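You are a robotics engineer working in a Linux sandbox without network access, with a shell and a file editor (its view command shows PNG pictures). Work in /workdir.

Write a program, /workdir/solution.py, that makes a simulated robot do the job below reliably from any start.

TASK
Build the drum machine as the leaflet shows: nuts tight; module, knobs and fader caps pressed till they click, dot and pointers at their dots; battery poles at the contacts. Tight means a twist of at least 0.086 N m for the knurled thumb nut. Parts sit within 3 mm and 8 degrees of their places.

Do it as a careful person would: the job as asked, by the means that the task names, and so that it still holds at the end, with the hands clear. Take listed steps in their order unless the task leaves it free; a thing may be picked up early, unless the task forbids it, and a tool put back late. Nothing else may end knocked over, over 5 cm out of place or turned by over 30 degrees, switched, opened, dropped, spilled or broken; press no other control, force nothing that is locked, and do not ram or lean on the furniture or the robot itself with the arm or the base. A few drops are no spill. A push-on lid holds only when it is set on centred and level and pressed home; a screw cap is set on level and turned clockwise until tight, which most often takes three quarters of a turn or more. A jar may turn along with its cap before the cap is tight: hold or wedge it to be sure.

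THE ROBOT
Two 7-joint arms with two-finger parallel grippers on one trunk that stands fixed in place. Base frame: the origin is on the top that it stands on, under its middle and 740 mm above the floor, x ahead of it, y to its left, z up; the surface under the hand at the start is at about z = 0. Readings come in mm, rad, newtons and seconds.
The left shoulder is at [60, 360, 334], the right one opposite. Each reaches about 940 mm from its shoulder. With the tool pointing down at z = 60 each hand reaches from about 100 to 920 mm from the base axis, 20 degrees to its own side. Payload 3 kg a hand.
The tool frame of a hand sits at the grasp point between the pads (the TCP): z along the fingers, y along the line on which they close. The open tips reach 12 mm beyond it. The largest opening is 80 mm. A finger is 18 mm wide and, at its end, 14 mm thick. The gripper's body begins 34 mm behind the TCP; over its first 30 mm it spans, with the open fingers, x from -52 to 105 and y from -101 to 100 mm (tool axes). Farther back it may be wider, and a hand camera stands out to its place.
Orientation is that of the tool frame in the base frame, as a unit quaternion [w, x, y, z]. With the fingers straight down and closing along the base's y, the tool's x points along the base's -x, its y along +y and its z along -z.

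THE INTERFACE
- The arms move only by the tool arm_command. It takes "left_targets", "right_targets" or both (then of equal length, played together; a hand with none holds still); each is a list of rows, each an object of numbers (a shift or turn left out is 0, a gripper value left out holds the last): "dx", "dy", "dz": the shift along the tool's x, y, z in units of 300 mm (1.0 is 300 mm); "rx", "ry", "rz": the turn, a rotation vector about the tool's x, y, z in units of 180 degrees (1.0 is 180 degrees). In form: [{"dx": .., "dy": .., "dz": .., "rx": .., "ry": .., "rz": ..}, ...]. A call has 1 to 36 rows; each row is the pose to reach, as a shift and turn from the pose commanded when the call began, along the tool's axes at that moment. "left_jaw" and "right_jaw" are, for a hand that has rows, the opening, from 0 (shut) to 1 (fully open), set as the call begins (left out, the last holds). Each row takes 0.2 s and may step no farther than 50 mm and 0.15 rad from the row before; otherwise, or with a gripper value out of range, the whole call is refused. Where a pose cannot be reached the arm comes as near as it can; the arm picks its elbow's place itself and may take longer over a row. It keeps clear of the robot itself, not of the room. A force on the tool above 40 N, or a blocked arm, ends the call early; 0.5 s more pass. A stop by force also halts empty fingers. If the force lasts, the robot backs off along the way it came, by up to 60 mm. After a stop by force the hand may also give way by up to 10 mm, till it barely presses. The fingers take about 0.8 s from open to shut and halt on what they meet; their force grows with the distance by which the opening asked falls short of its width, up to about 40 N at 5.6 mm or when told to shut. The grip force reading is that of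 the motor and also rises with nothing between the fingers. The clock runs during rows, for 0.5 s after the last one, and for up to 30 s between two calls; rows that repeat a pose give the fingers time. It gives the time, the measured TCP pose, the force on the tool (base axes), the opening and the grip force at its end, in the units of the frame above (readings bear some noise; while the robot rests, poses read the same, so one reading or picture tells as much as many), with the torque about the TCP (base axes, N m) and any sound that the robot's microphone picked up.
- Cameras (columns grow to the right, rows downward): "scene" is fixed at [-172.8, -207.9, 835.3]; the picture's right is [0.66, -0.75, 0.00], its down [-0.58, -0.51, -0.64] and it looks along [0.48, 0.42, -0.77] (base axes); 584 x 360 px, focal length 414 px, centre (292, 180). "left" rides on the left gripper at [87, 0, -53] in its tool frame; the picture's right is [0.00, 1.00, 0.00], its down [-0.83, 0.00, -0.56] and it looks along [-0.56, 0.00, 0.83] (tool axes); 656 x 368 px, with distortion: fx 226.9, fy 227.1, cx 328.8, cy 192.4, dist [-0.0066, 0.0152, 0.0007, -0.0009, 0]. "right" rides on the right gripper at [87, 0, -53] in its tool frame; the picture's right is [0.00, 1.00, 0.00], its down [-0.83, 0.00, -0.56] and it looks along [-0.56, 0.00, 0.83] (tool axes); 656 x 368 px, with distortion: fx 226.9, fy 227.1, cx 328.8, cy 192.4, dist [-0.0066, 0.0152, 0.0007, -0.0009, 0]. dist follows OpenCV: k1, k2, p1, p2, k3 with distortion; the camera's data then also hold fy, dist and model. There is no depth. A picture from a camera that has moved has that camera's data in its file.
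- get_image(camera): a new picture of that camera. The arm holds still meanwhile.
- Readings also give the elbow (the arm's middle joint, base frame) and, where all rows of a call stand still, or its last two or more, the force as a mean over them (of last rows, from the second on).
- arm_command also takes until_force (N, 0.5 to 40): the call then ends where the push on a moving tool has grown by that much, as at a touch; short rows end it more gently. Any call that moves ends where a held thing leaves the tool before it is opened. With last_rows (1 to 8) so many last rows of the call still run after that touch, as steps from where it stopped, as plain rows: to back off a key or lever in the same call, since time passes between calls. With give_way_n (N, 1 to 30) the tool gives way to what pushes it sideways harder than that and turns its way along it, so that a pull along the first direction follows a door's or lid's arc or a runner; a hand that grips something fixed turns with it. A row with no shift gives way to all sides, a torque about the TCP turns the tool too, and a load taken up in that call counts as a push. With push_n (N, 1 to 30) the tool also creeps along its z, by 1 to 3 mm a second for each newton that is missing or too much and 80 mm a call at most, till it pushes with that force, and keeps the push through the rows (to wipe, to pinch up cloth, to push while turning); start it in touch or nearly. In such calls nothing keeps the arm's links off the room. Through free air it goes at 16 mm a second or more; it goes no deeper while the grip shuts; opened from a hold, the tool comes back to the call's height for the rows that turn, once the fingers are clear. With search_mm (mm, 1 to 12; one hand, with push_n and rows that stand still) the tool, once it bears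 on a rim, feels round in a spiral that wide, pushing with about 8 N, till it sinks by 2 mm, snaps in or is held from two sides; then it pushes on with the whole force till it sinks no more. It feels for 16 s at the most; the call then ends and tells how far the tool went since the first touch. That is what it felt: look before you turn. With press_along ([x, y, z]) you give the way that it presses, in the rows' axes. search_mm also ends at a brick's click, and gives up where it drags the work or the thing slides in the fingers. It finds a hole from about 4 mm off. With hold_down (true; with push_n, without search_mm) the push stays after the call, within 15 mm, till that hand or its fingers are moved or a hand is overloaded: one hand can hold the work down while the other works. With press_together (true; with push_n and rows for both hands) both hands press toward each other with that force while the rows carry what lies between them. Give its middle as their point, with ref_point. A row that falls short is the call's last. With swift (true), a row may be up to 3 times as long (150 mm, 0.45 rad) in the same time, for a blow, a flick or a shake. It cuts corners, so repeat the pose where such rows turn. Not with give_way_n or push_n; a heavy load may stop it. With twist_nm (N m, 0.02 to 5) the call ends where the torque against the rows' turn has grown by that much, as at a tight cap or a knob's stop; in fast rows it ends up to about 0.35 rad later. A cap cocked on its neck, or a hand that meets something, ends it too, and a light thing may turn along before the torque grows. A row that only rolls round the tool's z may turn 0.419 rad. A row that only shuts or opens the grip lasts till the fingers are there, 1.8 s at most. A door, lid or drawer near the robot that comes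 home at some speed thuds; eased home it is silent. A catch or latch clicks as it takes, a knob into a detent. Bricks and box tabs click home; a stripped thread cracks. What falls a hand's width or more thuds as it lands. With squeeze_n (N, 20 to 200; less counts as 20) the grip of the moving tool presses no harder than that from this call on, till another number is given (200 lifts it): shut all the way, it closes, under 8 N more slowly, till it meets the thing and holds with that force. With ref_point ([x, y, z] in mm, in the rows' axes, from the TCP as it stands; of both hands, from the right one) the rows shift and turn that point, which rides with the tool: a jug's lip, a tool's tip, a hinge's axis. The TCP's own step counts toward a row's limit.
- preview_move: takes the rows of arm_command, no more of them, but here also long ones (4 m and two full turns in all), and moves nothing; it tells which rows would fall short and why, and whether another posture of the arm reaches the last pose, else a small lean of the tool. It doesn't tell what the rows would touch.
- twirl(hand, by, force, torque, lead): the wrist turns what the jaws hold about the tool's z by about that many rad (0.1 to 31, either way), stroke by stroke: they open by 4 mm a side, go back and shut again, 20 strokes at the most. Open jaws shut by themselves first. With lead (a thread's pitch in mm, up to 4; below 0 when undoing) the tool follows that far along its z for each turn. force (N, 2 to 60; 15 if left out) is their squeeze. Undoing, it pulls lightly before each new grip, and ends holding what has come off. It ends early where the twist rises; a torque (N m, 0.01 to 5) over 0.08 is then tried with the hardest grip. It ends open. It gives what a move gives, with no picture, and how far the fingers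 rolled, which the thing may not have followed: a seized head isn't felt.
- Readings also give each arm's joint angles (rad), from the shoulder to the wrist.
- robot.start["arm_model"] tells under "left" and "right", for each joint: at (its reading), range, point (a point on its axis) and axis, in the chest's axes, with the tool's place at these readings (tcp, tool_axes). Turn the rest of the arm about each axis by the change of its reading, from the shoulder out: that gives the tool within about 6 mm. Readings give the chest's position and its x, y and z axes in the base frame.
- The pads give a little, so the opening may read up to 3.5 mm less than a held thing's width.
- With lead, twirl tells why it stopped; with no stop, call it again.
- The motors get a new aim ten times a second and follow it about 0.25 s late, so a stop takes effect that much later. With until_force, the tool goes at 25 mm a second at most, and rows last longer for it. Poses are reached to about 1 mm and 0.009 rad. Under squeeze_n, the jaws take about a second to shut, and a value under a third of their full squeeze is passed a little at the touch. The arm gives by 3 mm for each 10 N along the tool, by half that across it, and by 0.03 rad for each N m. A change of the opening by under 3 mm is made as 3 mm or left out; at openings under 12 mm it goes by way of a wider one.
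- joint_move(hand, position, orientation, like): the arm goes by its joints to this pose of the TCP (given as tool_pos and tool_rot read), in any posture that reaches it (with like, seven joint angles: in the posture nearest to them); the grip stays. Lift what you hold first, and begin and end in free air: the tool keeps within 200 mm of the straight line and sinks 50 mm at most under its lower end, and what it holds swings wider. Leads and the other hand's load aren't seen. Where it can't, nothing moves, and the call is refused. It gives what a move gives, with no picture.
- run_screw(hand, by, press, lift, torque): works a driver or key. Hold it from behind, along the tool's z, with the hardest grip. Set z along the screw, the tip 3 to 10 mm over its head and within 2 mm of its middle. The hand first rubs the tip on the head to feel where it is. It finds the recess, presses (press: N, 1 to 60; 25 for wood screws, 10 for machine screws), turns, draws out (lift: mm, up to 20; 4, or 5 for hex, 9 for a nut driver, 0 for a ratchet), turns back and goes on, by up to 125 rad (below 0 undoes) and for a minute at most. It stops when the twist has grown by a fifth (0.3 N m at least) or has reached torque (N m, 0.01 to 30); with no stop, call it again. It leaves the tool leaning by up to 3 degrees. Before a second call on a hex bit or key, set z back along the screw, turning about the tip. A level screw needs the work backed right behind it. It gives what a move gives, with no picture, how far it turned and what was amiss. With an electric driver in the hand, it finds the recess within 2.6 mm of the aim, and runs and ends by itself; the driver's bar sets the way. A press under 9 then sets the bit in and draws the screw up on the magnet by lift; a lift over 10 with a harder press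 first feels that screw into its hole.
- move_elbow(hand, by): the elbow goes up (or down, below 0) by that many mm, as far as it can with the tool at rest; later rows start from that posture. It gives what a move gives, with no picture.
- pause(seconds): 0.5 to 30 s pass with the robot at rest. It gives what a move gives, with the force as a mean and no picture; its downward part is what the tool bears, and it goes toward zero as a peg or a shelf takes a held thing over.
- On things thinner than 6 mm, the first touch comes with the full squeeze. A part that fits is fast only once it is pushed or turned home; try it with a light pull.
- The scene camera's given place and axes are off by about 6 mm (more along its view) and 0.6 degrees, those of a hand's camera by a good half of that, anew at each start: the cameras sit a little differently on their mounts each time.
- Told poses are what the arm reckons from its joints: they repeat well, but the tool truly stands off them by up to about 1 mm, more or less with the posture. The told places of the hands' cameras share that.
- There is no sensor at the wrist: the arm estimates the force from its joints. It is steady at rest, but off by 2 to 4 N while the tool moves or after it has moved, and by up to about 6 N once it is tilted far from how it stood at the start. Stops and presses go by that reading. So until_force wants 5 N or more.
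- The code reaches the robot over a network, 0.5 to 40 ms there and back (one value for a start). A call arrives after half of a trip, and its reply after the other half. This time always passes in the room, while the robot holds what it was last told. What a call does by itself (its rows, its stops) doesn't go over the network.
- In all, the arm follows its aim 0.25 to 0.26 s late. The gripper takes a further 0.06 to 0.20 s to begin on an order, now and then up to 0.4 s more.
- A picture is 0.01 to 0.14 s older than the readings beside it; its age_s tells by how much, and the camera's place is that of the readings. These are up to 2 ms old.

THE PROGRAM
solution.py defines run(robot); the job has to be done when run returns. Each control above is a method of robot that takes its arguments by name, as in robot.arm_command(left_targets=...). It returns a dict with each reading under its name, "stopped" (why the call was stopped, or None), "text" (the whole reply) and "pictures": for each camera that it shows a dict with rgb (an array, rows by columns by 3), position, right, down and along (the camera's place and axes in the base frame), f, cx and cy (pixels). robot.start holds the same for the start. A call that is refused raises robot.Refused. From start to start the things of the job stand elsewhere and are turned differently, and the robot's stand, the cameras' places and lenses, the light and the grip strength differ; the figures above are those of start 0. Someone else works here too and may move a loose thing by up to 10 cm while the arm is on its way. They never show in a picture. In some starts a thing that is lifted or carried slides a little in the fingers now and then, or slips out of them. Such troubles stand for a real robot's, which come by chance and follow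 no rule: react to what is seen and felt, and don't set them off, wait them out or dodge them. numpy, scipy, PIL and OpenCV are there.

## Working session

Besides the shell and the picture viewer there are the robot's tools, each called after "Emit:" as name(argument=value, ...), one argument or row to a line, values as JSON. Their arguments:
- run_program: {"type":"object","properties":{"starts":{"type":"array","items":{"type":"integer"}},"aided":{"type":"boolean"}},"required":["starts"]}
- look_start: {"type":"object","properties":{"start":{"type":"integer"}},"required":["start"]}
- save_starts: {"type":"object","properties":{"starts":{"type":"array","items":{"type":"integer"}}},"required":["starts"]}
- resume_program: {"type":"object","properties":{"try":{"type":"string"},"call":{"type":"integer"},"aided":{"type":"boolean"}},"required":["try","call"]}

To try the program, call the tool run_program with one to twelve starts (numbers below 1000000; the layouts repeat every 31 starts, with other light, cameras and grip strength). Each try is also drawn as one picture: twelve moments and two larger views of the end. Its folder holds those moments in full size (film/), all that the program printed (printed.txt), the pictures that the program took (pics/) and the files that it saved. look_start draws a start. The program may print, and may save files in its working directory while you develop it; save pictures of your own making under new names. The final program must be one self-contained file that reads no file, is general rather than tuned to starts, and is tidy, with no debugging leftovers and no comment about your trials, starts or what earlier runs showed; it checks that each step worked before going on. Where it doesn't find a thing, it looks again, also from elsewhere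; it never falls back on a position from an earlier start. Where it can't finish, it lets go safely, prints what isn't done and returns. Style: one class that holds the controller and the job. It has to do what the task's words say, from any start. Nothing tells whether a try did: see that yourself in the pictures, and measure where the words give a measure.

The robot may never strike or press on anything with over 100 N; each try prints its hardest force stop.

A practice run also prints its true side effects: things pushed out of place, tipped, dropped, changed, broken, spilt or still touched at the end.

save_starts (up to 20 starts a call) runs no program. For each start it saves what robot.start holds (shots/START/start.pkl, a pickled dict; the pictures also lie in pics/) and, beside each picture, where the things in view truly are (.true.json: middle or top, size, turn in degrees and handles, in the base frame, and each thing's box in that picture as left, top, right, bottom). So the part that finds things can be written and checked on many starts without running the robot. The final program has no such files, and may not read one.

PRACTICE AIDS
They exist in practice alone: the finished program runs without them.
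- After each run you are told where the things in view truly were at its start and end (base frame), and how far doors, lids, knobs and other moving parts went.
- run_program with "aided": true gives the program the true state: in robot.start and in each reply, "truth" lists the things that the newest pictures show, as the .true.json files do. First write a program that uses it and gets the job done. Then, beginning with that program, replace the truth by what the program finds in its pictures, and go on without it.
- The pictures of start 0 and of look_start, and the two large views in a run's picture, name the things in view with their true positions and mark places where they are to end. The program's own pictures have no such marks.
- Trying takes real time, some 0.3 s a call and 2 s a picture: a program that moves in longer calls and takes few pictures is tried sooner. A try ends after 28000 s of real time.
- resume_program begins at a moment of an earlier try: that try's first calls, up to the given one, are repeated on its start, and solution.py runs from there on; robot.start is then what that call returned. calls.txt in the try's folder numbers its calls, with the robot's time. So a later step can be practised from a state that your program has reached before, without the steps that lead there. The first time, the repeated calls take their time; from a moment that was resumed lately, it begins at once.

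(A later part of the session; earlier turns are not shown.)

```bash
cd /workdir && cat src/55_plan.py src/65_handle.py
```

```text
    # ------------------------------------------------------------------ plans

    def _grip(self, kind, yaw):
        """An upright tool pose on a part, in the part's frame."""
        return self._down(*(HANDLE if kind == "plate" else (0.0, 0.0)), HANDLING[kind].tips + TIP, yaw)

    @staticmethod
    def _span(kind, grip):
        """The width of a part between the fingers."""
        length, width = SOLIDS[kind][kind == "plate"][:2]
        length = BATTERY_LENGTH if kind == "battery" else length
        return np.abs(grip[:2, 1]) @ [length, width] if width else length

    def _dip(self, hand, pose, foot, opening, ignore, near=None):
        """The goal from which a hand goes straight down to a pose, where its part's foot is that high."""
        for top in (CARRY_HEIGHT, LOW_CARRY_HEIGHT):
            poses = [self._raised(pose, share * (top - foot)) for share in (0.0, 0.5, 1.0)]
            goal = self._reach(hand, poses, opening, ignore=ignore, near=near,
                               other_joints=self._rest_posture(self._other(hand), pose[:3, 3]))
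            if goal or np.linalg.norm(pose[:2, 3] - self.arms[hand].shoulder[:2]) > 300:
                return goal
        return None

    def _raised(self, pose, height):
        """A tool pose drawn up by some height, and back a little if the tool leans."""
        return self._shifted(pose, *(-height * pose[:2, 2]), height)

    def _pick(self, hand, part, grip, opening, ignore=()):
        """The goal from which a hand can take a part in some grip, or None."""
        foot = min(part.pose[2, 3], self._outline(part.kind, part.pose)[:, 2].min())
        pick = self._dip(hand, part.pose @ grip, foot, opening, [*self._under(part), *ignore], self._joints(hand))
        if pick:
            vars(pick).update(part=part, grip=grip, opening=opening)
        return pick

    def _bites(self, part):
        """Tool poses all round a part in which the fingers get a hold on it, squarely or not.

        They come with their stance (yaw, lean, roll), the part's half width in them and a cost.
        """
        main = 2 if not SOLIDS[part.kind][0][1] else np.abs(part.pose[2, :3]).argmin()
        square = np.degrees(np.arctan2(*part.pose[1::-1, main]))
        table = np.array(list(product(square + np.arange(0, 360, 15), LEANS, (0, -10, 10, -20, 20),
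                                      (0, -6, 6, -12, 12, -18, 18), (3, 0, -2.5, -5))))
        stances, along, depth = table[:, :3], table[:, 3:4], table[:, 4:]
        poses = np.tile(np.eye(4), (len(table), 1, 1))
        poses[:, :3, :3] = Rotation.from_euler("ZYX", stances, degrees=True).as_matrix() @ POINTING_DOWN[:3, :3]
        poses[:, :3, 3] = self._middle(part) + along * poses[:, :3, 0] + (depth - TIP) * poses[:, :3, 2]
        skin = np.vstack([self._along(self._ring(length, width, x, y, z), 2.5)[:, :3]
                          for length, width, foot, top, x, y, _ in SOLIDS[part.kind][part.kind == "plate":]
                          for z in np.linspace(foot, top, 2 + int((top - foot) / 3))])
        x, y, z = np.moveaxis(np.float32(self._apply(part.pose, skin) - poses[:, None, :3, 3]) @ np.float32(poses[:, :3, :3]), 2, 0)
        between, gripped = (np.abs(x) < 10) & (z < TIP + 1), (np.abs(x) < 7.5) & (z < TIP - 2)
        halves = np.array([(side * y * between).max(1) for side in (-1, 1)])
        touching = np.min([(gripped & (side * y > half[:, None] - 1)).sum(1) for side, half in zip((-1, 1), halves)], 0)
        costs = 8 / np.sqrt(touching + 0.1) + np.ptp(halves, axis=0) / 2 + np.abs(table[:, 1:4]) @ [1 / 20, 1 / 6, 1 / 10]
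        good = (touching >= 2) & (halves.min(0) > 4.5)
        return poses[good], stances[good], halves.max(0)[good], costs[good]

    def _pinches(self, part):
        """The best hold on a part in each stance that leaves the hand room.

        If these are few, the hand may come down beside the part, and sweep it in as it shuts.
        """
        centred, stances, halves, costs = self._bites(part)
        pinches = {}
        for room, aside in ((GRIP_ROOM, 0), (3.5, 0), (17, 12), (17, -12), (29, 24), (29, -24)):
            if aside and len(pinches) > 40:
                break
            poses = centred.copy()
            poses[:, :2, 3] += aside * poses[:, :2, 1]
            gaps = self._pinch_gaps(part, poses, halves, room)
            for index in np.flatnonzero((gaps > 0) & (halves + room <= FULL_OPENING / 2)):
                stance = tuple(stances[index])
                pinch = SimpleNamespace(grip=np.linalg.inv(part.pose) @ poses[index], lean=stance[1],
                                        opening=2 * (halves[index] + room),
                                        cost=costs[index] + np.sqrt(abs(room - GRIP_ROOM)) + max(4 - gaps[index] / 3, 0))
                pinches[stance] = self._cheapest([pinch, pinches.get(stance)])
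        return list(pinches.values())

    def _pinch_gaps(self, part, poses, halves, room):
        """For tool poses on a part of some half widths, by how much the open hand has more room than it needs."""
        def placed(points, spreads=np.zeros(1)):
            spread = points[:, :3] + spreads[:, None, None] * np.sign(points[:, 1:2]) * [0, 1, 0]
            return poses[:, None, :3, 3] + spread @ np.swapaxes(poses[:, :3, :3], 1, 2)

        body = ARM_SPHERES[ARM_SPHERES[:, 0] == 6, 1:]
        fingers = np.vstack([FINGER_SPHERES, FINGER_SPHERES * [1, -1, 1, 1]])
        middles = np.concatenate([placed(body), placed(fingers, halves + room)], 1)
        radii = np.r_[body[:, 3], fingers[:, 3]]
        bases = np.vstack([self._base_spheres(hand) for hand in HANDS])
        gaps = np.minimum.reduce([self._room_gap(middles, radii, self._under(part)) - ROOM_GAP,
                                  self._gap(middles, radii, bases) - self.berth,
                                  (middles[..., 2] - radii)[:, :len(body)].min(1) - 2 - ROOM_GAP])
        swept = placed(self._finger_points(room), halves)
        free = (gaps > 0) & (swept[..., 2].min(1) > 1.5)
        things = [other for other in self.loose if self._apart(other, part) < 80 and (other is not part or part.kind == "plate")]
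        things += [self._thing("works", None, self.case.pose), *self._fitted()] * self._aloft(part)
        for thing in things:
            free[free] = self._distance(thing, swept[free]).min(1, initial=np.inf) > 1.2
        return gaps * free

    @staticmethod
    def _finger_points(room):
        """Points, in the frame of a shut tool, that fill the fingers and the room that they take to open a little."""
        return np.array([(x, side * y, z) for z, half, thick in ((TIP, 9, FINGER), (-5, 9, 15), (-22, 11, 27))
                         for x in np.linspace(-half, half, 4) for side in (-1, 1) for y in np.linspace(1.5, room + thick, 6)])

    def _reachable(self, part, pinches, count):
        """Picks for the cheapest of some pinches that an arm can reach, till there are so many."""
        picks = []
        for pinch in sorted(pinches, key=lambda pinch: pinch.cost):
            for pick in filter(None, (self._pick(hand, part, pinch.grip, pinch.opening) for hand in HANDS)):
                pick.pinch, pick.cost = pinch, pick.cost + pinch.cost
                picks.append(pick)
            if sum(pick.cost < FLIP + pinch.cost for pick in picks) >= count:
                break
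        return sorted(picks, key=lambda pick: pick.cost)[:count]

    def _crowded(self, step, grip):
        """Whether a finger in some grip would come down on a pad that sits beside a step's seat."""
        return step.kind == "pad" and abs(grip[0, 1]) > 0.5 and any(
            other.seat[1:] == step.seat[1:] and abs(other.seat[0] - step.seat[0]) < 50 for other in self.done)

    def _seatings(self, hand, step):
        """The ways in which a hand can bring a part to a step's seat: the one that it holds, or any."""
        way, held = HANDLING[step.kind], self.held[hand]
        if held:
            grips = [self._pose(yaw=turn) @ np.linalg.inv(held.pose) for turn in range(0, 360, way.turn)]
        else:
            grips = [self._grip(step.kind, yaw) for yaw in way.grips]
        seatings = []
        for grip in grips:
            seating = self._dip(hand, self._seat(step) @ grip, step.seat[2], self._span(step.kind, grip) + way.free,
                                [self.case], self._joints(hand) if held else None)
            if seating and step.kind == "nut":
                back, on = self._stroke(hand, seating.joints, self._rest_posture(self._other(hand), seating.pose[:3, 3]))
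                seating.cost += 400 / (back + on) - on / 400 if back + on >= 60 and on >= 30 else np.inf
            if seating and np.isfinite(seating.cost):
                vars(seating).update(grip=grip, yaw=round(self._yaw(grip)), cost=seating.cost + 6 * self._crowded(step, grip))
                seatings.append(seating)
        return seatings

    def _stroke(self, hand, joints, other_joints=None):
        """By how many degrees a hand in some posture can roll anticlockwise and clockwise."""
        rolls = np.arange(-260, 261, 5)
        sweep = joints + np.outer(np.radians(rolls), np.eye(7)[6])
        robot, room, _ = self._gaps(hand, sweep, 30.0, ignore=[self.case], other_joints=other_joints)
        limits = self.arms[hand].limits[6]
        clear = (robot > self.berth + 4) & (room > 8) & (np.abs(sweep[:, 6] - limits.mean()) < np.ptp(limits) / 2 - 0.55)
        stretches = ndimage.label(clear | (rolls == 0))[0]
        window = rolls[stretches == stretches[rolls == 0]]
        return -window[0], window[-1]

    def _plan(self, parts, step, seatings, ignore=()):
        """The cheapest way to take one of some parts straight to a step's seat, or None."""
        way = HANDLING[step.kind]
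        plans = []
        for hand, part, yaw in product(HANDS, parts, way.grips):
            fitting = [seating for seating in seatings[hand] if (seating.yaw - yaw) % way.turn == 0]
            grip = self._grip(step.kind, yaw)
            pick = fitting and self._pick(hand, part, grip, self._span(step.kind, grip) + 2 * GRIP_ROOM, ignore)
            plans += [SimpleNamespace(pick=pick, seating=seating, spot=None,
                                      cost=pick.cost + seating.cost + 0.3 * np.abs(pick.joints - seating.joints).sum()
                                      + (hand in self.parked) - part.measured) for seating in fitting if pick]
        return self._cheapest(plans)

    def _spots(self, part, yaw, hands):
        """Free places on the table for a part, the handiest first for some hands."""
        places = np.array(list(product(range(140, 560, 20), range(-600, 701, 20), [0.0])))
        outline = self._outline(part.kind, self._pose(yaw=yaw)) * [1, 1, 0]
        points = places[:, None] + np.vstack([outline, outline / 2, outline[:1] * 0]) + [0, 0, 3]
        radii = np.zeros(points.shape[1])
        bases = np.vstack([self._base_spheres(hand) for hand in HANDS])
        room = np.minimum(self._room_gap(points, radii, [part]), self._gap(points, radii, bases))
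        cost = np.linalg.norm(places - part.pose[:3, 3], axis=1) - (6 if part.astray else 3) * np.minimum(room, 60 + 70 * part.astray)
        for hand in HANDS:
            reach = np.linalg.norm(places[:, :2] - self.arms[hand].shoulder[:2], axis=1)
            cost += 3 * np.maximum(320 - reach, (reach - 730) * (hand in hands)).clip(0)
        cost += 3 * np.maximum(220 - np.linalg.norm(places, axis=1), 0)
        cost[room < (8 if part.kind == "plate" else 28)] = np.inf
        return [self._pose(*places[index], yaw) for index in np.argsort(cost)[:30:5] if np.isfinite(cost[index])]

    def _relay_plan(self, parts, step, seatings):
        """A way to set one of some parts down where it can be taken straight to a step's seat, or None."""
        picks = [pick for part in parts for pick in self._reachable(part, self._pinches(part), 6)]
        finisher = self._cheapest(seatings["left"] + seatings["right"]).hand
        for pick, turn in product(sorted(picks, key=lambda pick: pick.cost)[:6], (0, 30, -30, 90, -90, 180)):
            relays = []
            for spot in self._spots(pick.part, self._yaw(pick.part.pose) + turn, (pick.hand, finisher)):
                drop = self._dip(pick.hand, spot @ pick.grip, 0.0, pick.opening, [pick.part], pick.joints)
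                plan = drop and self._plan([self._thing(*self._sort(step), spot)], step, seatings, [pick.part])
                if plan:
                    relays.append(SimpleNamespace(pick=pick, spot=spot, cost=pick.cost + drop.cost + plan.cost
                                                  + 0.3 * np.abs(drop.joints - pick.joints).sum()))
            if relays:
                return self._cheapest(relays)
        return None

    # ------------------------------------------------------------------ handling

    def _close_by(self, hand, pose):
        """Whether a hand is about straight over a pose."""
        change = self._between(self.aim[hand], self._raised(pose, self.aim[hand][2, 3] - pose[2, 3]))
        return np.linalg.norm(change[:3]) < 20 and np.linalg.norm(change[3:]) < 12

    def _hover(self, pick):
        """Brings a hand over a part and measures it; tells whether it can be taken as planned."""
        part = pick.part
        view = self._view_from(pick)
        self._update(view)
        if not any(part is other for other in self.loose):
            return False
        if not self._measure(view, part):
            self.barred.append(pick)
            return False
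        return self._close_by(pick.hand, part.pose @ pick.grip) and bool(self._pick(pick.hand, part, pick.grip, pick.opening))

    def _grasp(self, pick):
        """Shuts a hand on the part under it, and finds how that sits in the fingers."""
        hand, part = pick.hand, pick.part
        grip = part.pose @ pick.grip
        sight = part.pose[:3, 3] - self._apply(self.aim[hand], CAMERA)
        self._line(hand, self._raised(grip, self.aim[hand][2, 3] - grip[2, 3] - 8), grip,
                   opening=pick.opening, until_force=12)
        part.measured = False
        self._expect_at(hand, grip)
        width = self._jaws(hand, 0, squeeze_n=200)
        if not 7 < width < pick.opening - 2.5:
            raise self.Trouble(f"the fingers did not shut on the {part.kind}")
        if not part.astray:
            part.pose = self._centred(self._snap(hand), part.kind, part.pose, sight)
        self._forget(part)
        self.held[hand] = SimpleNamespace(thing=part, pose=np.linalg.inv(self._tool(hand)) @ part.pose, width=width, tries=0)

    def _centred(self, view, kind, pose, sight):
        """The pose of a part that the fingers have shut on, given the line of sight on which it was seen before."""
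        across = view.tool[:3, 1]
        middle = self._apply(pose, (*HANDLE, 0) if kind == "plate" else (0, 0, 0))
        pose = self._shifted(pose, *(across * (across @ (view.tool[:3, 3] - middle))))
        ways = [(sight / np.linalg.norm(sight), np.arange(-2.5, 3, 0.5)), (across, (-0.5, 0, 0.5))]
        fit = self._locate(view, kind, pose, ways, 64 * (kind == "knob"))
        return fit.pose if fit.share > SURE else pose

    def _pick_up(self, pick):
        hand = pick.hand
        with self._trying(hand, pick.pose):
            self._grasp(pick)
        self._line(hand, self._raised(self.aim[hand], pick.pose[2, 3] - self.aim[hand][2, 3]), rest=0)

    def _check_hold(self, view):
        """Follows a part that has slid down or turned in the fingers."""
        held = self.held[view.camera]
        kind = held.thing.kind
        ways = [(np.eye(3)[2], np.arange(-9, 2.5, 0.5)), (view.tool[:3, 1], (-0.5, 0, 0.5))]
        fits = [self._locate(view, kind, view.tool @ self._pose(pitch=swing) @ held.pose, ways, 120 * (kind == "knob"))
                for swing in (range(-30, 31, 10) if kind == "plate" else [0])]
        fit = max(fits, key=lambda fit: fit.matched)
        if fit.share > SURE:
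            held.pose = np.linalg.inv(view.tool) @ fit.pose

    def _let_go(self, hand, free):
        """Opens the fingers by so much and draws them straight up."""
        self.held[hand] = None
        self._jaws(hand, self.state[hand + "_width"] + free)
        self._draw_up(hand)

    def _draw_up(self, hand):
        self.aim[hand] = self._tool(hand)
        height = CARRY_HEIGHT + 22 - self.aim[hand][2, 3]
        if height > 5:
            self._line(hand, self._raised(self.aim[hand], max(height, 30)), rest=2)
            self.aim[hand] = self._tool(hand)

    def _set_down(self, hand, spots):
        """Sets what a hand holds on the table, in the handiest of some poses."""
        held = self.held[hand]
        poses = [spot @ np.linalg.inv(held.pose) for spot in spots]
        goals = [(self._dip(hand, pose, 0.0, held.width + 10, (), self._joints(hand)), pose) for pose in poses]
        for goal, pose in sorted((pair for pair in goals if pair[0]), key=lambda pair: pair[0].cost):
            self._update(self._view_from(goal))
            if self._dip(hand, pose, 0.0, held.width + 10, ()):
                self._line(hand, self._raised(pose, 10), until_force=12, rest=0)
                self._expect_at(hand, self._raised(pose, 10))
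                self._line(hand, self._raised(pose, -1), step=2.5, until_force=8)
                held.thing.pose = self._tool(hand) @ held.pose
                held.thing.pose, held.thing.astray = self._standing(held.thing), False
                self.loose.append(held.thing)
                return self._let_go(hand, 8.0)
        raise self.Trouble(f"there is no room to set the {held.thing.kind} down")

    def _put_aside(self, hand, lean=0.0):
        """Sets what a hand holds down at a free place: upright, or if it has fallen, with the tool at some lean."""
        held = self.held[hand]
        spots = []
        for yaw in range(0, 360, 45):
            pose = self._down(0, 0, 0, yaw, lean) if held.thing.astray else self._pose(yaw=yaw) @ np.linalg.inv(held.pose)
            lying = pose @ held.pose
            lowest = min(self._apply(lying, self._corners(*SOLIDS[held.thing.kind]))[:, 2].min(),
                         self._apply(pose, self._finger_points(held.width / 2))[:, 2].min() - 2.5) if held.thing.astray else 0.0
            spots += [self._shifted(lying, *(spot[:2, 3] - lying[:2, 3]), -lowest)
                      for spot in self._spots(held.thing, self._yaw(lying), [hand])]
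        self._set_down(hand, spots)

    def _in_case(self, hand):
        """The pose of what a hand holds, in the case's frame."""
        return np.linalg.inv(self.case.pose) @ self._tool(hand) @ self.held[hand].pose

    def _insert(self, hand, step, grip):
        """Lowers the part in a hand onto its seat, feeling for the way in if it bears on a rim."""
        def sunk():
            return self.clicked and way.push or self._in_case(hand)[2, 3] < rest + 1.8

        way = HANDLING[step.kind]
        rest = way.rest + 4.0 * self._crowded(step, grip)
        pose = self._seat(step) @ grip
        over = self._shifted(pose, z=way.entry + 4 - step.seat[2])
        with self._trying(hand, self.aim[hand]):
            self._line(hand, self._shifted(pose, z=self.aim[hand][2, 3] - pose[2, 3] - 2), over, until_force=12)
            self._expect_at(hand, over)
        if step.kind != "pad":
            self._align(hand, over)
        self.clicked, self.run = False, 0.0
        self._line(hand, self._shifted(self.aim[hand], z=rest - 0.7 - way.entry - 4), step=2.5, until_force=9)
        if not sunk() and step.kind not in ("pad", "plate"):
            self._play(hand, [self.aim[hand]] * 3, push_n=8, search_mm=3)
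        if not sunk():
            raise self.Trouble(f"the {step.kind} does not go into its seat")

    def _point(self, hand):
        """Turns the knob in a hand on its shaft till it points at its dot."""
        for _ in range(3):
            self._check_hold(self._snap(hand))
            askew = self._yaw(self._in_case(hand))
            if abs(askew) < 3:
                return
            knob = self.aim[hand] @ self.held[hand].pose
            self._line(hand, knob @ self._pose(yaw=-askew) @ np.linalg.inv(self.held[hand].pose), rest=2)
        raise self.Trouble("the knob does not turn to its dot")

    def _press(self, hand, step):
        """Presses the part in a hand till it clicks."""
        for more in (0, 3, 6):
            if not self.clicked:
                self._play(hand, [self.aim[hand]] * 10, push_n=HANDLING[step.kind].push + more)
        if not self.clicked:
            self._misgive(f"the {step.kind} does not click")

    def _roll(self, hand, place, yaw, turn, opening=None, wait=0, **options):
        """Rolls a hand at a place by a turn that ends at a yaw, after some rows' wait for the jaws."""
        count = int(abs(turn) / 23.5) + 1
        rows = [self._down(*place, yaw + turn * (row / count - 1)) for row in range(1, count + 1)]
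        self._play(hand, [self.aim[hand]] * wait + rows, opening, **options)
        self._expect_at(hand, rows[-1])

    def _screw(self, hand, step):
        """Runs the nut in a hand down its stud in strokes of the wrist, and tightens it."""
        back, on = self._stroke(hand, self._joints(hand))
        if back + on < 45:
            raise self.Trouble("the wrist has no room to turn the nut")
        end = self._yaw(self.aim[hand]) - on
        nut = self._tool(hand) @ self.held[hand].pose
        axis = (*nut[:2, 3], self._seat(step)[2, 3] + HANDLING["nut"].tips + TIP + 2)
        opening = SOLIDS["nut"][0][0] + HANDLING["nut"].free
        self.held[hand] = None
        self._jaws(hand, opening)
        self._line(hand, self._down(*axis, end + on), rest=0)
        turn = on
        while self.run < FREE_RUN:
            self._roll(hand, axis, end, -turn, 0, 2, squeeze_n=20)
            if self.state[hand + "_width"] < 10:
                raise self.Trouble("the nut is not on its stud")
            self.run += turn
            turn = np.clip(FREE_RUN - self.run, 30, back + on) if self.run < FREE_RUN else min(back + on, 150)
            self._roll(hand, axis, end + turn, turn, opening, 1)
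        for _ in range(int(1500 / turn)):
            self._call("twirl", hand=hand, by=np.radians(turn), torque=NUT_TORQUE, lead=PITCH)
            self.aim[hand] = self._tool(hand)
            if "torque asked" in self.state["text"]:
                return
            self._line(hand, self._down(*axis, end + turn), opening=opening, rest=0)
        raise self.Trouble("the nut does not get tight")
```

```bash
cd /workdir && cat src/68_stray.py src/70_job.py src/99_run.py; cat dev/full.py dev/base.py
```

```text
    # ------------------------------------------------------------------ parts that have fallen

    def _middle(self, part):
        """The middle of a part, or of the plate's handle."""
        _, _, foot, top, x, y, _ = SOLIDS[part.kind][part.kind == "plate"]
        return self._apply(part.pose, (x, y, (foot + top) / 2))

    def _standing(self, part):
        """The pose that a part would have if it stood upright on the table where it is."""
        pose = self._pose(*self._middle(part)[:2], 0.0, np.degrees(np.arctan2(*part.pose[1::-1, 0])))
        return pose @ self._pose(*np.negative(SOLIDS[part.kind][part.kind == "plate"][4:6]))

    def _fitted(self):
        """The parts on the case that the plate does not cover."""
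        covered = ("module", "battery") * any(step.kind == "plate" for step in self.done)
        return [self._thing(*self._sort(step), self._seat(step)) for step in self.done if step.kind not in covered]

    def _unexplained(self, view, colour, part=None):
        """The patches of a colour that no known thing, other than a given part, accounts for."""
        known = [hull for other in self.loose + self._fitted() if other.colour == colour and other is not part
                 for hull in self._hulls(other.kind, other.pose)]
        return self._blobs(self._tint(view), colour, ~self._paint(view, known, grow=2), filled=0.25)

    def _suspects(self, view, sort):
        """Where a view may show a part of some sort, on the table or on the case; the likeliest first."""
        case = self._paint(view, self._hulls("case", self.case.pose, BULK))
        matches = [self._match(view, blob, sort[0], 30.0 * self._lookup(case, blob.middle, False))
                   for blob in self._unexplained(view, sort[1])]
        parts = [self._thing(*sort, pose, cover) for cover, pose in matches if cover > 0.3]
        return sorted((part for part in parts if self._mapped(part) < 60), key=lambda part: -part.score)[:3]

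    def _find_plate(self, view):
        """The loose plate, however it lies, from its pale patch in a picture; or None."""
        fits = []
        for blob, level in product(self._blobs(self._tint(view), "cream"), (3.0, 30.0, 50.0)):
            outline = np.float32([self._backproject(view, pixel, level)[:2] for pixel in blob.hull])
            middle, sides, yaw = cv2.minAreaRect(outline)
            if 150 < min(sides) and max(sides) < 260:
                fits += [self._fit(self._part_shots(view, "plate"), self._pose(*middle, level - 3, yaw + turn), np.eye(6),
                                   (9, 6, 4, 3, 2, 2), stiffness=0.1) for turn in range(0, 360, 90)]
        best = max(fits, key=lambda fit: fit.matched, default=None)
        return self._thing("plate", "cream", best.pose, best.share) if best and best.share > 0.6 else None

    def _examine(self, part):
        """Fits a part that may lie anyhow to its outline from three sides; tells whether it is there."""
        middle = self._middle(part)
        ways = self._ring(2, 0)[:, :2].T
        outlines = []
        for view in self._circle(HANDS, self._pose(*middle[:2]), 3):
            blobs = [blob for blob in self._unexplained(view, part.colour, part)
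                     if np.linalg.norm(self._backproject(view, blob.middle, middle[2]) - middle) < 30]
            if blobs:
                largest = max(blobs, key=lambda blob: blob.area)
                pieces = [blob.hull for blob in blobs if blob is largest or part.kind == "module"]
                outlines.append((view, (np.vstack(pieces) @ ways).max(0) + 1.0))
        if len(outlines) < 2:
            return False
        inside = self._apply(np.linalg.inv(part.pose), middle)
        corners = self._corners(*SOLIDS[part.kind]) - inside
        firm = 0.1 if self._aloft(part) else 1.0

        def misses(twist, start):
            """Marks and shadows only cut into an outline, and on the table a part lies on a face."""
            points = self._apply(self._twisted(start, twist), corners)
            beyond = np.concatenate([(self._project(view, points) @ ways).max(0) - reach for view, reach in outlines])
            lift = points[:, 2].min() - np.clip(points[:, 2].min(), 0, SOLIDS[part.kind][0][2] if firm == 1 else 60)
            return np.r_[np.where(beyond > 0, np.log1p(np.abs(beyond)), beyond), np.tile([*firm * twist[3:5] / 4, lift], 3)]

        turns = np.array([[0, 0, 0], [180, 0, 0], [90, 0, 0], [0, 90, 0]])
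        starts = [self._pose(*middle, yaw) @ self._twisted(np.eye(4), np.r_[0, 0, 0, turn])
                  for turn in turns for yaw in range(0, 360, 45)]
        fit, start = min(((least_squares(misses, np.zeros(6), loss="soft_l1", args=(start,), max_nfev=30), start)
                          for start in starts), key=lambda pair: pair[0].cost)
        if np.abs(fit.fun).mean() > 1.3:
            return False
        part.pose = self._twisted(start, fit.x) @ self._pose(*-inside)
        part.astray, part.doubts = True, 0
        if not self._aloft(part):
            self._confirm([view for view, _ in outlines], part)
        return True

    def _confirm(self, views, part):
        """Takes a part to stand upright if most of some pictures show that."""
        copies = [self._thing(*self._sort(part), part.pose) for _ in views]
        upright = [copy for view, copy in zip(views, copies) if self._measure(view, copy)]
        part.astray = 2 * len(upright) < len(views)
        if not part.astray:
            part.pose, part.measured, part.doubts = upright[0].pose, True, 0

    def _look_closer(self, parts):
        """Maps what stands round some parts that no hand can get at."""
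        self._relent()
        for part in parts:
            part.doubts += 1
        for part in parts:
            views = self._circle(HANDS, self._pose(*self._middle(part)[:2]), 4)
            self._carve(views)
            if part.kind != "plate" and not part.astray:
                self._confirm(views, part)

    def _aloft(self, part):
        """Whether a part lies on the case, or on something else that is not the table."""
        points = self._outline("plate", part.pose) if part.kind == "plate" else self._middle(part)[None]
        return bool(self._distance(self.case, points * [1, 1, 0] + [0, 0, 20]).min() < 0 or points[:, 2].min() > 27)

    def _under(self, part):
        """What a hand that takes a part has to come close to."""
        return [part, self.case] if self._aloft(part) else [part]

    def _tipping(self, part, pinch):
        """The tool's lean at which a fallen part is best set down from a pinch, and what that costs.

        A part on its head is to come on its side, any other on its foot or head. It is tipped on the
        way that it went before, and never stood on its end.
        """
        length, width = SOLIDS[part.kind][0][:2]
        upright = abs(part.pose[2, 2])
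        on_head = upright > 0.9 and not self._aloft(part)
        onward = (part.pose @ pinch.grip)[:3, 1] @ part.axis * (not 0.35 < upright < 0.9)
        costs = {}
        for end in LEANS:
            rises = np.abs(self._down(0, 0, 0, 0, end) @ np.linalg.inv(pinch.grip))[2]
            costs[end] = (14 * (rises[2] if on_head else 1 - rises[2] ** 2) + 8 * rises[0] * (0 < width < length)
                          - 6 * onward * np.clip((end - pinch.lean) / 60, -1, 1) + abs(end) / 40)
        return min(costs.items(), key=lambda pair: pair[1])

    def _right(self, part):
        """Takes a fallen part off the case, or tips it over on to its next side."""
        if part.kind != "plate" and not self._examine(part):
            part.astray, part.doubts = False, part.doubts + 1
            if self._aloft(part):
                self._forget(part)
            return
        if not (part.astray or self._aloft(part)):
            return
        pinches = self._pinches(part)
        for pinch in pinches:
            pinch.end, cost = self._tipping(part, pinch)
            pinch.cost += cost
        pick = self._cheapest(self._reachable(part, pinches, 6))
        if not pick:
            self._look_closer([part])
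            raise self.Trouble(f"neither hand can get hold of the fallen {part.kind}")
        if part.astray:
            self._view_from(pick)
        elif not self._hover(pick):
            return
        self._pick_up(pick)
        turn = pick.pinch.end - pick.pinch.lean
        axis = [0, np.sign(turn), 0] if abs(turn) > 40 else part.axis @ self.aim[pick.hand][:3, :3]
        self._put_aside(pick.hand, pick.pinch.end)
        part.axis = self.aim[pick.hand][:3, :3] @ axis

    # ------------------------------------------------------------------ the job

    def _fetch(self, step):
        """Takes up a part for a step, in a grip that can bring it to its seat; gives the hand."""
        sort = self._sort(step)
        for _ in range(16):
            if all(part.doubts for part in self._of_sort(sort, self.loose)):
                self._search(sort)
            parts = self._of_sort(sort, self.loose)
            if not parts:
                raise self.Trouble(f"no {step.colour} {step.kind} is to be seen")
            parts = [part for part in parts if part.doubts == min(other.doubts for other in parts)]
            strays = [part for part in parts if part.astray or self._aloft(part)]
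            if strays:
                self._right(strays[0])
                continue
            seatings = {hand: self._seatings(hand, step) for hand in HANDS}
            plan = self._plan(parts, step, seatings)
            if any(seatings.values()) and (not plan or plan.cost > FLIP):
                plan = self._cheapest([plan, self._relay_plan(parts, step, seatings)])
            if not plan:
                self._look_closer(parts)
                raise self.Trouble(f"neither hand can bring the {step.kind} to its seat")
            hand = plan.pick.hand
            if step.kind == "plate" and plan.spot is None and self.gauged != hand:
                if self._gauge(plan.seating, step):
                    self._review(hand)
                    self.gauged = hand
            elif self._hover(plan.pick):
                self._pick_up(plan.pick)
                if plan.spot is None:
                    return hand
                self._set_down(hand, [plan.spot])
        raise self.Trouble(f"the {step.kind} is not where it is seen")

    def _gauge(self, seating, step):
        """Measures the case with an empty hand from over a seat; gives the picture if the hand is still over it."""
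        view = self._view_from(seating)
        return self._track_case(view) and self._close_by(seating.hand, self._seat(step) @ seating.grip) and view

    def _review(self, hand):
        """After a fall, makes sure that the parts which lie loose in the case are still in their seats."""
        steps = [step for step in self.done if self.shaken and not HANDLING[step.kind].push]
        for view in self._circle([hand], self.case.pose, 3) if steps else []:
            steps = [step for step in steps if not self._sits(view, step)]
        self.shaken = False
        self.done = [step for step in self.done if step not in steps]
        if steps:
            raise self.Trouble(f"the {steps[0].kind} has been knocked out of its seat")

    def _deliver(self, hand, step):
        """Brings the part in a hand over its seat; gives the tool's pose on the part as it is to sit.

        The plate hides the case from the camera, so for it the case has to be gauged beforehand.
        """
        held = self.held[hand]
        held.tries += 1
        for _ in range(4):
            ready = held.tries <= 2 and (self.gauged == hand if step.kind == "plate" else not held.thing.astray)
            seating = ready and self._cheapest(self._seatings(hand, step))
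            if not seating:
                self._put_aside(hand)
                raise self.Trouble(f"the {step.kind} has to be taken anew")
            turn = seating.grip @ held.pose
            view = self._view_from(seating)
            self._check_hold(view)
            grip = turn @ np.linalg.inv(held.pose)
            if step.kind == "plate" or self._track_case(view, self._hulls(step.kind, view.tool @ held.pose)):
                if self._close_by(hand, self._seat(step) @ grip):
                    return grip
        raise self.Trouble(f"the {step.kind} does not come over its seat")

    def _regrip(self, step):
        """Takes hold again of a part that was left on its seat; gives the hand."""
        seating = self._cheapest(seating for hand in HANDS for seating in self._seatings(hand, step))
        view = seating and self._gauge(seating, step)
        if not view:
            self._relent()
            raise self.Trouble(f"no hand comes over the {step.kind}")
        pose = self._on_seat(view, step)
        if pose is None:
            self.placed = None
            raise self.Trouble(f"the {step.kind} has left its seat")
        vars(seating).update(part=self._thing(*self._sort(step), pose),
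                             opening=self._span(step.kind, seating.grip) + HANDLING[step.kind].free)
        self._grasp(seating)
        return seating.hand

    def _relent(self):
        """Lets the hands come closer to things, and in the end try again what has failed."""
        self.leeway = min(self.leeway + 2, 6)
        self.berth -= 4
        if self.berth < ROBOT_GAP - 8:
            self.berth, self.barred = ROBOT_GAP, []

    def _misgive(self, reason):
        """Has a part's last work done again; if that changes nothing, says so and leaves it be."""
        self.misgivings += 1
        if self.misgivings <= 2:
            raise self.Trouble(reason)
        print(f"Not sure: {reason}.")

    def _sits(self, view, step):
        pose = self._on_seat(view, step)
        miss = np.full(6, np.inf) if pose is None else self._between(self._seat(step), pose)
        return np.linalg.norm(miss[:3]) < 4 and abs(miss[5]) < 8

    def _verify(self, hand, step):
        """Checks in a picture that a step's part sits as it should."""
        view = self._snap(hand)
        if not ((step.kind == "plate" or self._track_case(view)) and self._sits(view, step)):
            self._misgive(f"the {step.kind} does not sit right")

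    def _arrange(self):
        """Puts those pads first that a hand can hardly set in without a finger on the next seat in the row."""
        def rank(step):
            costs = [seating.cost for hand in HANDS if step.kind == "pad" for seating in self._seatings(hand, step)
                     if abs(seating.grip[0, 1]) < 0.5]
            return list(HANDLING).index(step.kind), -max(min(costs, default=np.inf), FLIP / 2)

        self.steps.sort(key=rank)

    def _undone(self):
        return [step for step in self.steps if step not in self.done]

    def _attempt(self):
        """Does what is left of the next step."""
        step = self._undone()[0]
        way = HANDLING[step.kind]
        hand = next((hand for hand in HANDS if self.held[hand]), None)
        if self.placed:
            hand = self._regrip(step)
            if not way.push and step.kind != "nut":
                self.placed = None
                self._draw_up(hand)
        if not self.placed:
            hand = hand or self._fetch(step)
            self._insert(hand, step, self._deliver(hand, step))
            self.placed = step
        if step.kind == "knob" and not self.clicked:
            self._point(hand)
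        if way.push:
            self._press(hand, step)
        if step.kind == "nut":
            self._screw(hand, step)
        self._let_go(hand, way.free)
        self._verify(hand, step)
        self.done.append(step)

    def _recover(self):
        """Gets the hands up and free after some trouble, and looks for what has slipped out of them."""
        self.gauged = None
        for hand in HANDS:
            if self._tool(hand)[2, 3] < CARRY_HEIGHT and (self.placed or not self.held[hand]):
                self.aim[hand] = self._tool(hand)
                self._let_go(hand, 5.0)
            self._draw_up(hand)
        lost, self.lost = self.lost, None
        if lost and not self.placed:
            self._search(self._sort(lost.thing), [(lost.hand, *self._tool(lost.hand)[:2, 3], 300.0)])

    def _complete(self, action):
        """Tries something till it works, and recovers in between."""
        for attempt in range(ATTEMPTS):
            try:
                if attempt:
                    self._recover()
                return action()
            except self.Trouble:
                if attempt == ATTEMPTS - 1:
                    raise

    def _withdraw(self):
        """Sets down what is still held and takes the hands up and away."""
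        for hand in HANDS:
            if self.held[hand] and self.placed:
                self._let_go(hand, 5.0)
            self._draw_up(hand)
            if self.held[hand]:
                self._put_aside(hand)
            if self.case:
                self._park(hand, self.case.pose[:3, 3])

    def build(self):
        """Does the whole job, or as much of it as it can."""
        try:
            self._complete(self._survey)
            self._arrange()
            while self._undone():
                self._complete(self._attempt)
                self.barred, self.leeway, self.berth = [], 0.0, ROBOT_GAP
                self.placed, self.misgivings = None, 0
        except self.Trouble as trouble:
            print(f"Stopped: {trouble}.")
            print("Not done:", ", ".join(f"{step.colour} {step.kind}" for step in self._undone()))
        try:
            self._withdraw()
        except self.Trouble as trouble:
            print(f"The hands could not be taken away: {trouble}.")

def run(robot):
    DrumMachineBuilder(robot).build()


class E(X):
    MAXTROUBLE = 9

    def _fit(self, shots, pose, freedoms, reaches, mount=None, **k):
        f = super()._fit(shots, pose, freedoms, reaches, mount, **k)
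        if mount is not None: self.log('CAL', len(shots), self.show(f.pose), f.mount, f.matched, round(f.share, 2))
        elif not self.quiet: self.log('    fit', len(shots), len(freedoms), self.show(f.pose), 'd', self._between(pose, f.pose), f.matched, round(f.share, 2))
        return f
    quiet = False
    troubles = 0

    def _find_large(self, kind, views):
        self.quiet = True
        try: r = super()._find_large(kind, views)
        finally: self.quiet = False
        self.log('FOUND', kind, r and (self.show(r.pose), r.score))
        return r

    def _survey(self):
        self.tag = 'survey'
        super()._survey()
        self.logtruth('case')
        pickle.dump(dict(mount=self.mount, case=self.case, loose=self.loose, solid=self.solid, distances=self.distances.astype(np.float16), wall=self.wall, table_tint=self.table_tint), open('world.pkl', 'wb'))
        self.log('LOOSE', len(self.loose), [(p.kind, p.colour, round(float(p.score), 1)) for p in self.loose if p.score < 1.5 or p.colour == 'black'])

    def _snap(self, camera):
        v = super()._snap(camera)
        k = self.pics[-1]; k.case = self.case and self.case.pose.copy(); k.done = len(self.done); k.placed = bool(self.placed)
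        k.held = self.held.get(camera) and (self.held[camera].thing.kind, self.held[camera].pose.copy())
        k.loose = [(p.kind, p.colour, p.pose.copy()) for p in self.loose]
        return v

    def guard(self, name, f, *a):
        try:
            return f(*a)
        except self.Trouble as e:
            self.log('TROUBLE', name, e, '@', [l.name for l in traceback.extract_tb(e.__traceback__)][2:]); self.troubles += 1
            if self.troubles > self.MAXTROUBLE: raise RuntimeError('too many troubles')
            raise

    def _attempt(self):
        step = self._undone()[0]
        self.log(f'STEP {len(self.done)} {step.kind} {step.colour} t{self.state["clock"]:.0f} real {time.time() - self.t0:.0f} call {self.ncall}')
        self.guard('attempt', super()._attempt)

    def _recover(self):
        self.tag = 'recover'
        if self.lost:
            self.log('SLIP', self.lost.thing.kind, 'from', self.lost.thing.pose[:2, 3], 'at', self._tool(self.lost.hand)[:3, 3])
            kind = self.lost.thing.kind
            self.guard('recover', super()._recover); self.logtruth(kind)
        else:
            self.guard('recover', super()._recover)

    def _update(self, view):
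        before = [(p, p.pose.copy()) for p in self.loose]
        super()._update(view)
        for p, pose in before:
            if not any(p is o for o in self.loose): self.log('GONE', p.kind, p.colour, pose[:2, 3])
            elif np.abs(pose - p.pose).max() > 6: self.log('MOVED', p.kind, p.colour, pose[:2, 3], p.pose[:2, 3])
        for p in self.loose:
            if not any(p is o for o, _ in before): self.log('NEW', p.kind, p.colour, p.pose[:2, 3], round(p.score, 2))

    def _hover(self, pick):
        self.tag = 'hover ' + pick.part.kind
        self.log('  HOVER', pick.hand, self.show(pick.part.pose), 'grip', self.show(pick.grip), 'w', round(pick.opening), 'cost', round(pick.cost, 1))
        return super()._hover(pick)

    def _regrip(self, step):
        self.tag = 'regrip ' + step.kind; self.log('REGRIP')
        return super()._regrip(step)

    def _search(self, sort, first=()):
        self.tag = 'search'; self.log('SEARCH', sort, first)
        return super()._search(sort, first)

    def _examine(self, part):
        self.tag = 'examine ' + part.kind
        t = time.process_time(); r = super()._examine(part)
        self.log('EXAMINED', r, part.kind, self._middle(part), 'up', part.pose[2, :3], 'astray', part.astray, 'cpu', round(time.process_time() - t, 1))
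        self.near(part)
        return r

    def near(self, part):
        for t in self.truth or []:
            if part.kind in t['name'] and np.hypot(*(self._middle(part)[:2] - t['centre'][:2])) < 40:
                self.log('    TRUTH', t['name'], t['centre'], t['yaw'], t['tilt'], t['foot_top_z'])

    def _pick_up(self, pick):
        if pick.part.astray: self.log('  STRAYPICK', pick.hand, self.show(pick.part.pose @ pick.grip), pick.pinch.lean, pick.pinch.end, round(pick.opening, 1), round(pick.cost, 1))
        return super()._pick_up(pick)

    def _point(self, hand):
        self.tag = 'point knob'
        super()._point(hand); self.log('  POINTED', self.show(self._in_case(hand)))

    def _check_hold(self, view):
        before = self.held[view.camera].pose
        super()._check_hold(view)
        self.log('  HOLD', self.held[view.camera].thing.kind, self._between(view.tool @ before, view.tool @ self.held[view.camera].pose))

    def _on_seat(self, view, step):
        p = super()._on_seat(view, step)
        self.log('  ONSEAT', step.kind, None if p is None else self._between(self._seat(step), p))
        return p

    def _grasp(self, pick):
        self.tag = 'grasp ' + pick.part.kind
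        super()._grasp(pick)
        self.log('  HELD', self.show(np.linalg.inv(self.held[pick.hand].pose)))

    def _deliver(self, hand, step):
        self.tag = 'seat ' + step.kind
        return super()._deliver(hand, step)

    def _set_down(self, hand, spots):
        self.tag = 'setdown'; self.log('RELAY', hand, self.held[hand].thing.kind)
        return super()._set_down(hand, spots)

    def _align(self, hand, pose):
        super()._align(hand, pose); self.log('  ALIGNED', self._between(self._tool(hand), pose))

    def _insert(self, hand, step, grip):
        try: super()._insert(hand, step, grip)
        finally:
            if self.held[hand]: self.log('  INSERTED', step.kind, 'foot-rest', round(self._in_case(hand)[2, 3] - HANDLING[step.kind].rest, 1), 'off', self._between(self._seat(step) @ grip, self._tool(hand)))

    def _verify(self, hand, step):
        self.tag = 'verify ' + step.kind
        try: super()._verify(hand, step)
        finally:
            seat = self._seat(step)[:2, 3]
            for t in self.truth or []:
                if 'case' in t['name'] or np.hypot(*(seat - t['centre'][:2])) < 15 and step.kind in t['name']:
                    self.log('    TRUTH', t['name'], t['centre'], t['yaw'], t['tilt'], t['foot_top_z'])


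JOB = E


import pickle, time, traceback
np.set_printoptions(precision=2, suppress=True, linewidth=220)


class Spy:
    def __init__(self, robot):
        self.inner = robot

    def __getattr__(self, name):
        return getattr(self.inner, name)

    def get_image(self, **k):
        self.last = self.inner.get_image(**k)
        return self.last


class Dev(DrumMachineBuilder):
    def __init__(self, robot):
        self.f = open('log.txt', 'w'); self.pics = []; self.tag = ''; self.t0 = time.time(); self.ncall = 0
        self.truth = robot.start.get('truth')
        super().__init__(Spy(robot))

    def log(self, *a):
        print(*a, file=self.f, flush=True)

    def show(self, pose):
        tilt = np.degrees(np.arccos(np.clip(abs(pose[2, 2]), 0, 1)))
        return f"{pose[:3, 3]} y{self._yaw(pose):.1f} t{tilt:.1f}"

    def _call(self, control, **arguments):
        t = time.time()
        hand = arguments.get('hand') or ('left' if 'left_targets' in arguments else 'right')
        opts = {k: (len(v) if k.endswith('targets') else (round(v * 80, 1) if k.endswith('jaw') else v)) for k, v in arguments.items() if k not in ('hand', 'orientation', 'like', 'position')}
        try:
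            r = super()._call(control, **arguments)
        except self.Trouble as e:
            self.log('   REFUSED', control, opts, e); raise
        self.ncall += 1
        extra = ' | '.join(l for l in r['text'].split('\n') if not l.startswith(('left_', 'right_', 'chest', 'clock', 'left joints', 'right joints', 'truth')))
        self.log(f"  #{self.ncall} {control[:5]} {hand[0]} {opts} -> {self.show(self._tool(hand))} F{r[hand+'_force']} T{r[hand+'_torque']} w{r[hand+'_width']} g{r[hand+'_grip_force']} q{self._joints(hand)} t{r['clock']:.0f} r{time.time()-t:.1f}", ('STOP ' + str(r['stopped'])) if r['stopped'] else '', extra)
        return r

    def _snap(self, camera):
        view = super()._snap(camera)
        self.ncall += 1
        self.truth = self.robot.last.get('truth')
        keep = SimpleNamespace(**{k: v for k, v in vars(view).items() if k not in ('rgb', 'light')}); keep.tag = self.tag; keep.truth = self.truth
        keep.mount = self.mount[camera].copy(); keep.case = None
        keep.joints = {h: self._joints(h) for h in HANDS}; keep.tools = {h: self._tool(h) for h in HANDS}
        view.index = keep.index = len(self.pics)
        self.log(f"  #{self.ncall} pic {len(self.pics)} {camera} {self.tag}")
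        self.pics.append(keep)
        if len(self.pics) % 25 == 0: self.save()
        return view

    def save(self):
        pickle.dump(self.pics, open('meta.pkl', 'wb'))

    def main(self):
        self.build()


def run(robot):
    job = JOB(robot)
    try:
        job.main()
    except Exception:
        job.log(traceback.format_exc()); print(traceback.format_exc()[-120:])
    finally:
        job.log('real time', round(time.time() - job.t0), 'cpu', round(time.process_time()), 'calls', job.ncall)
        job.save()


JOB = Dev
```

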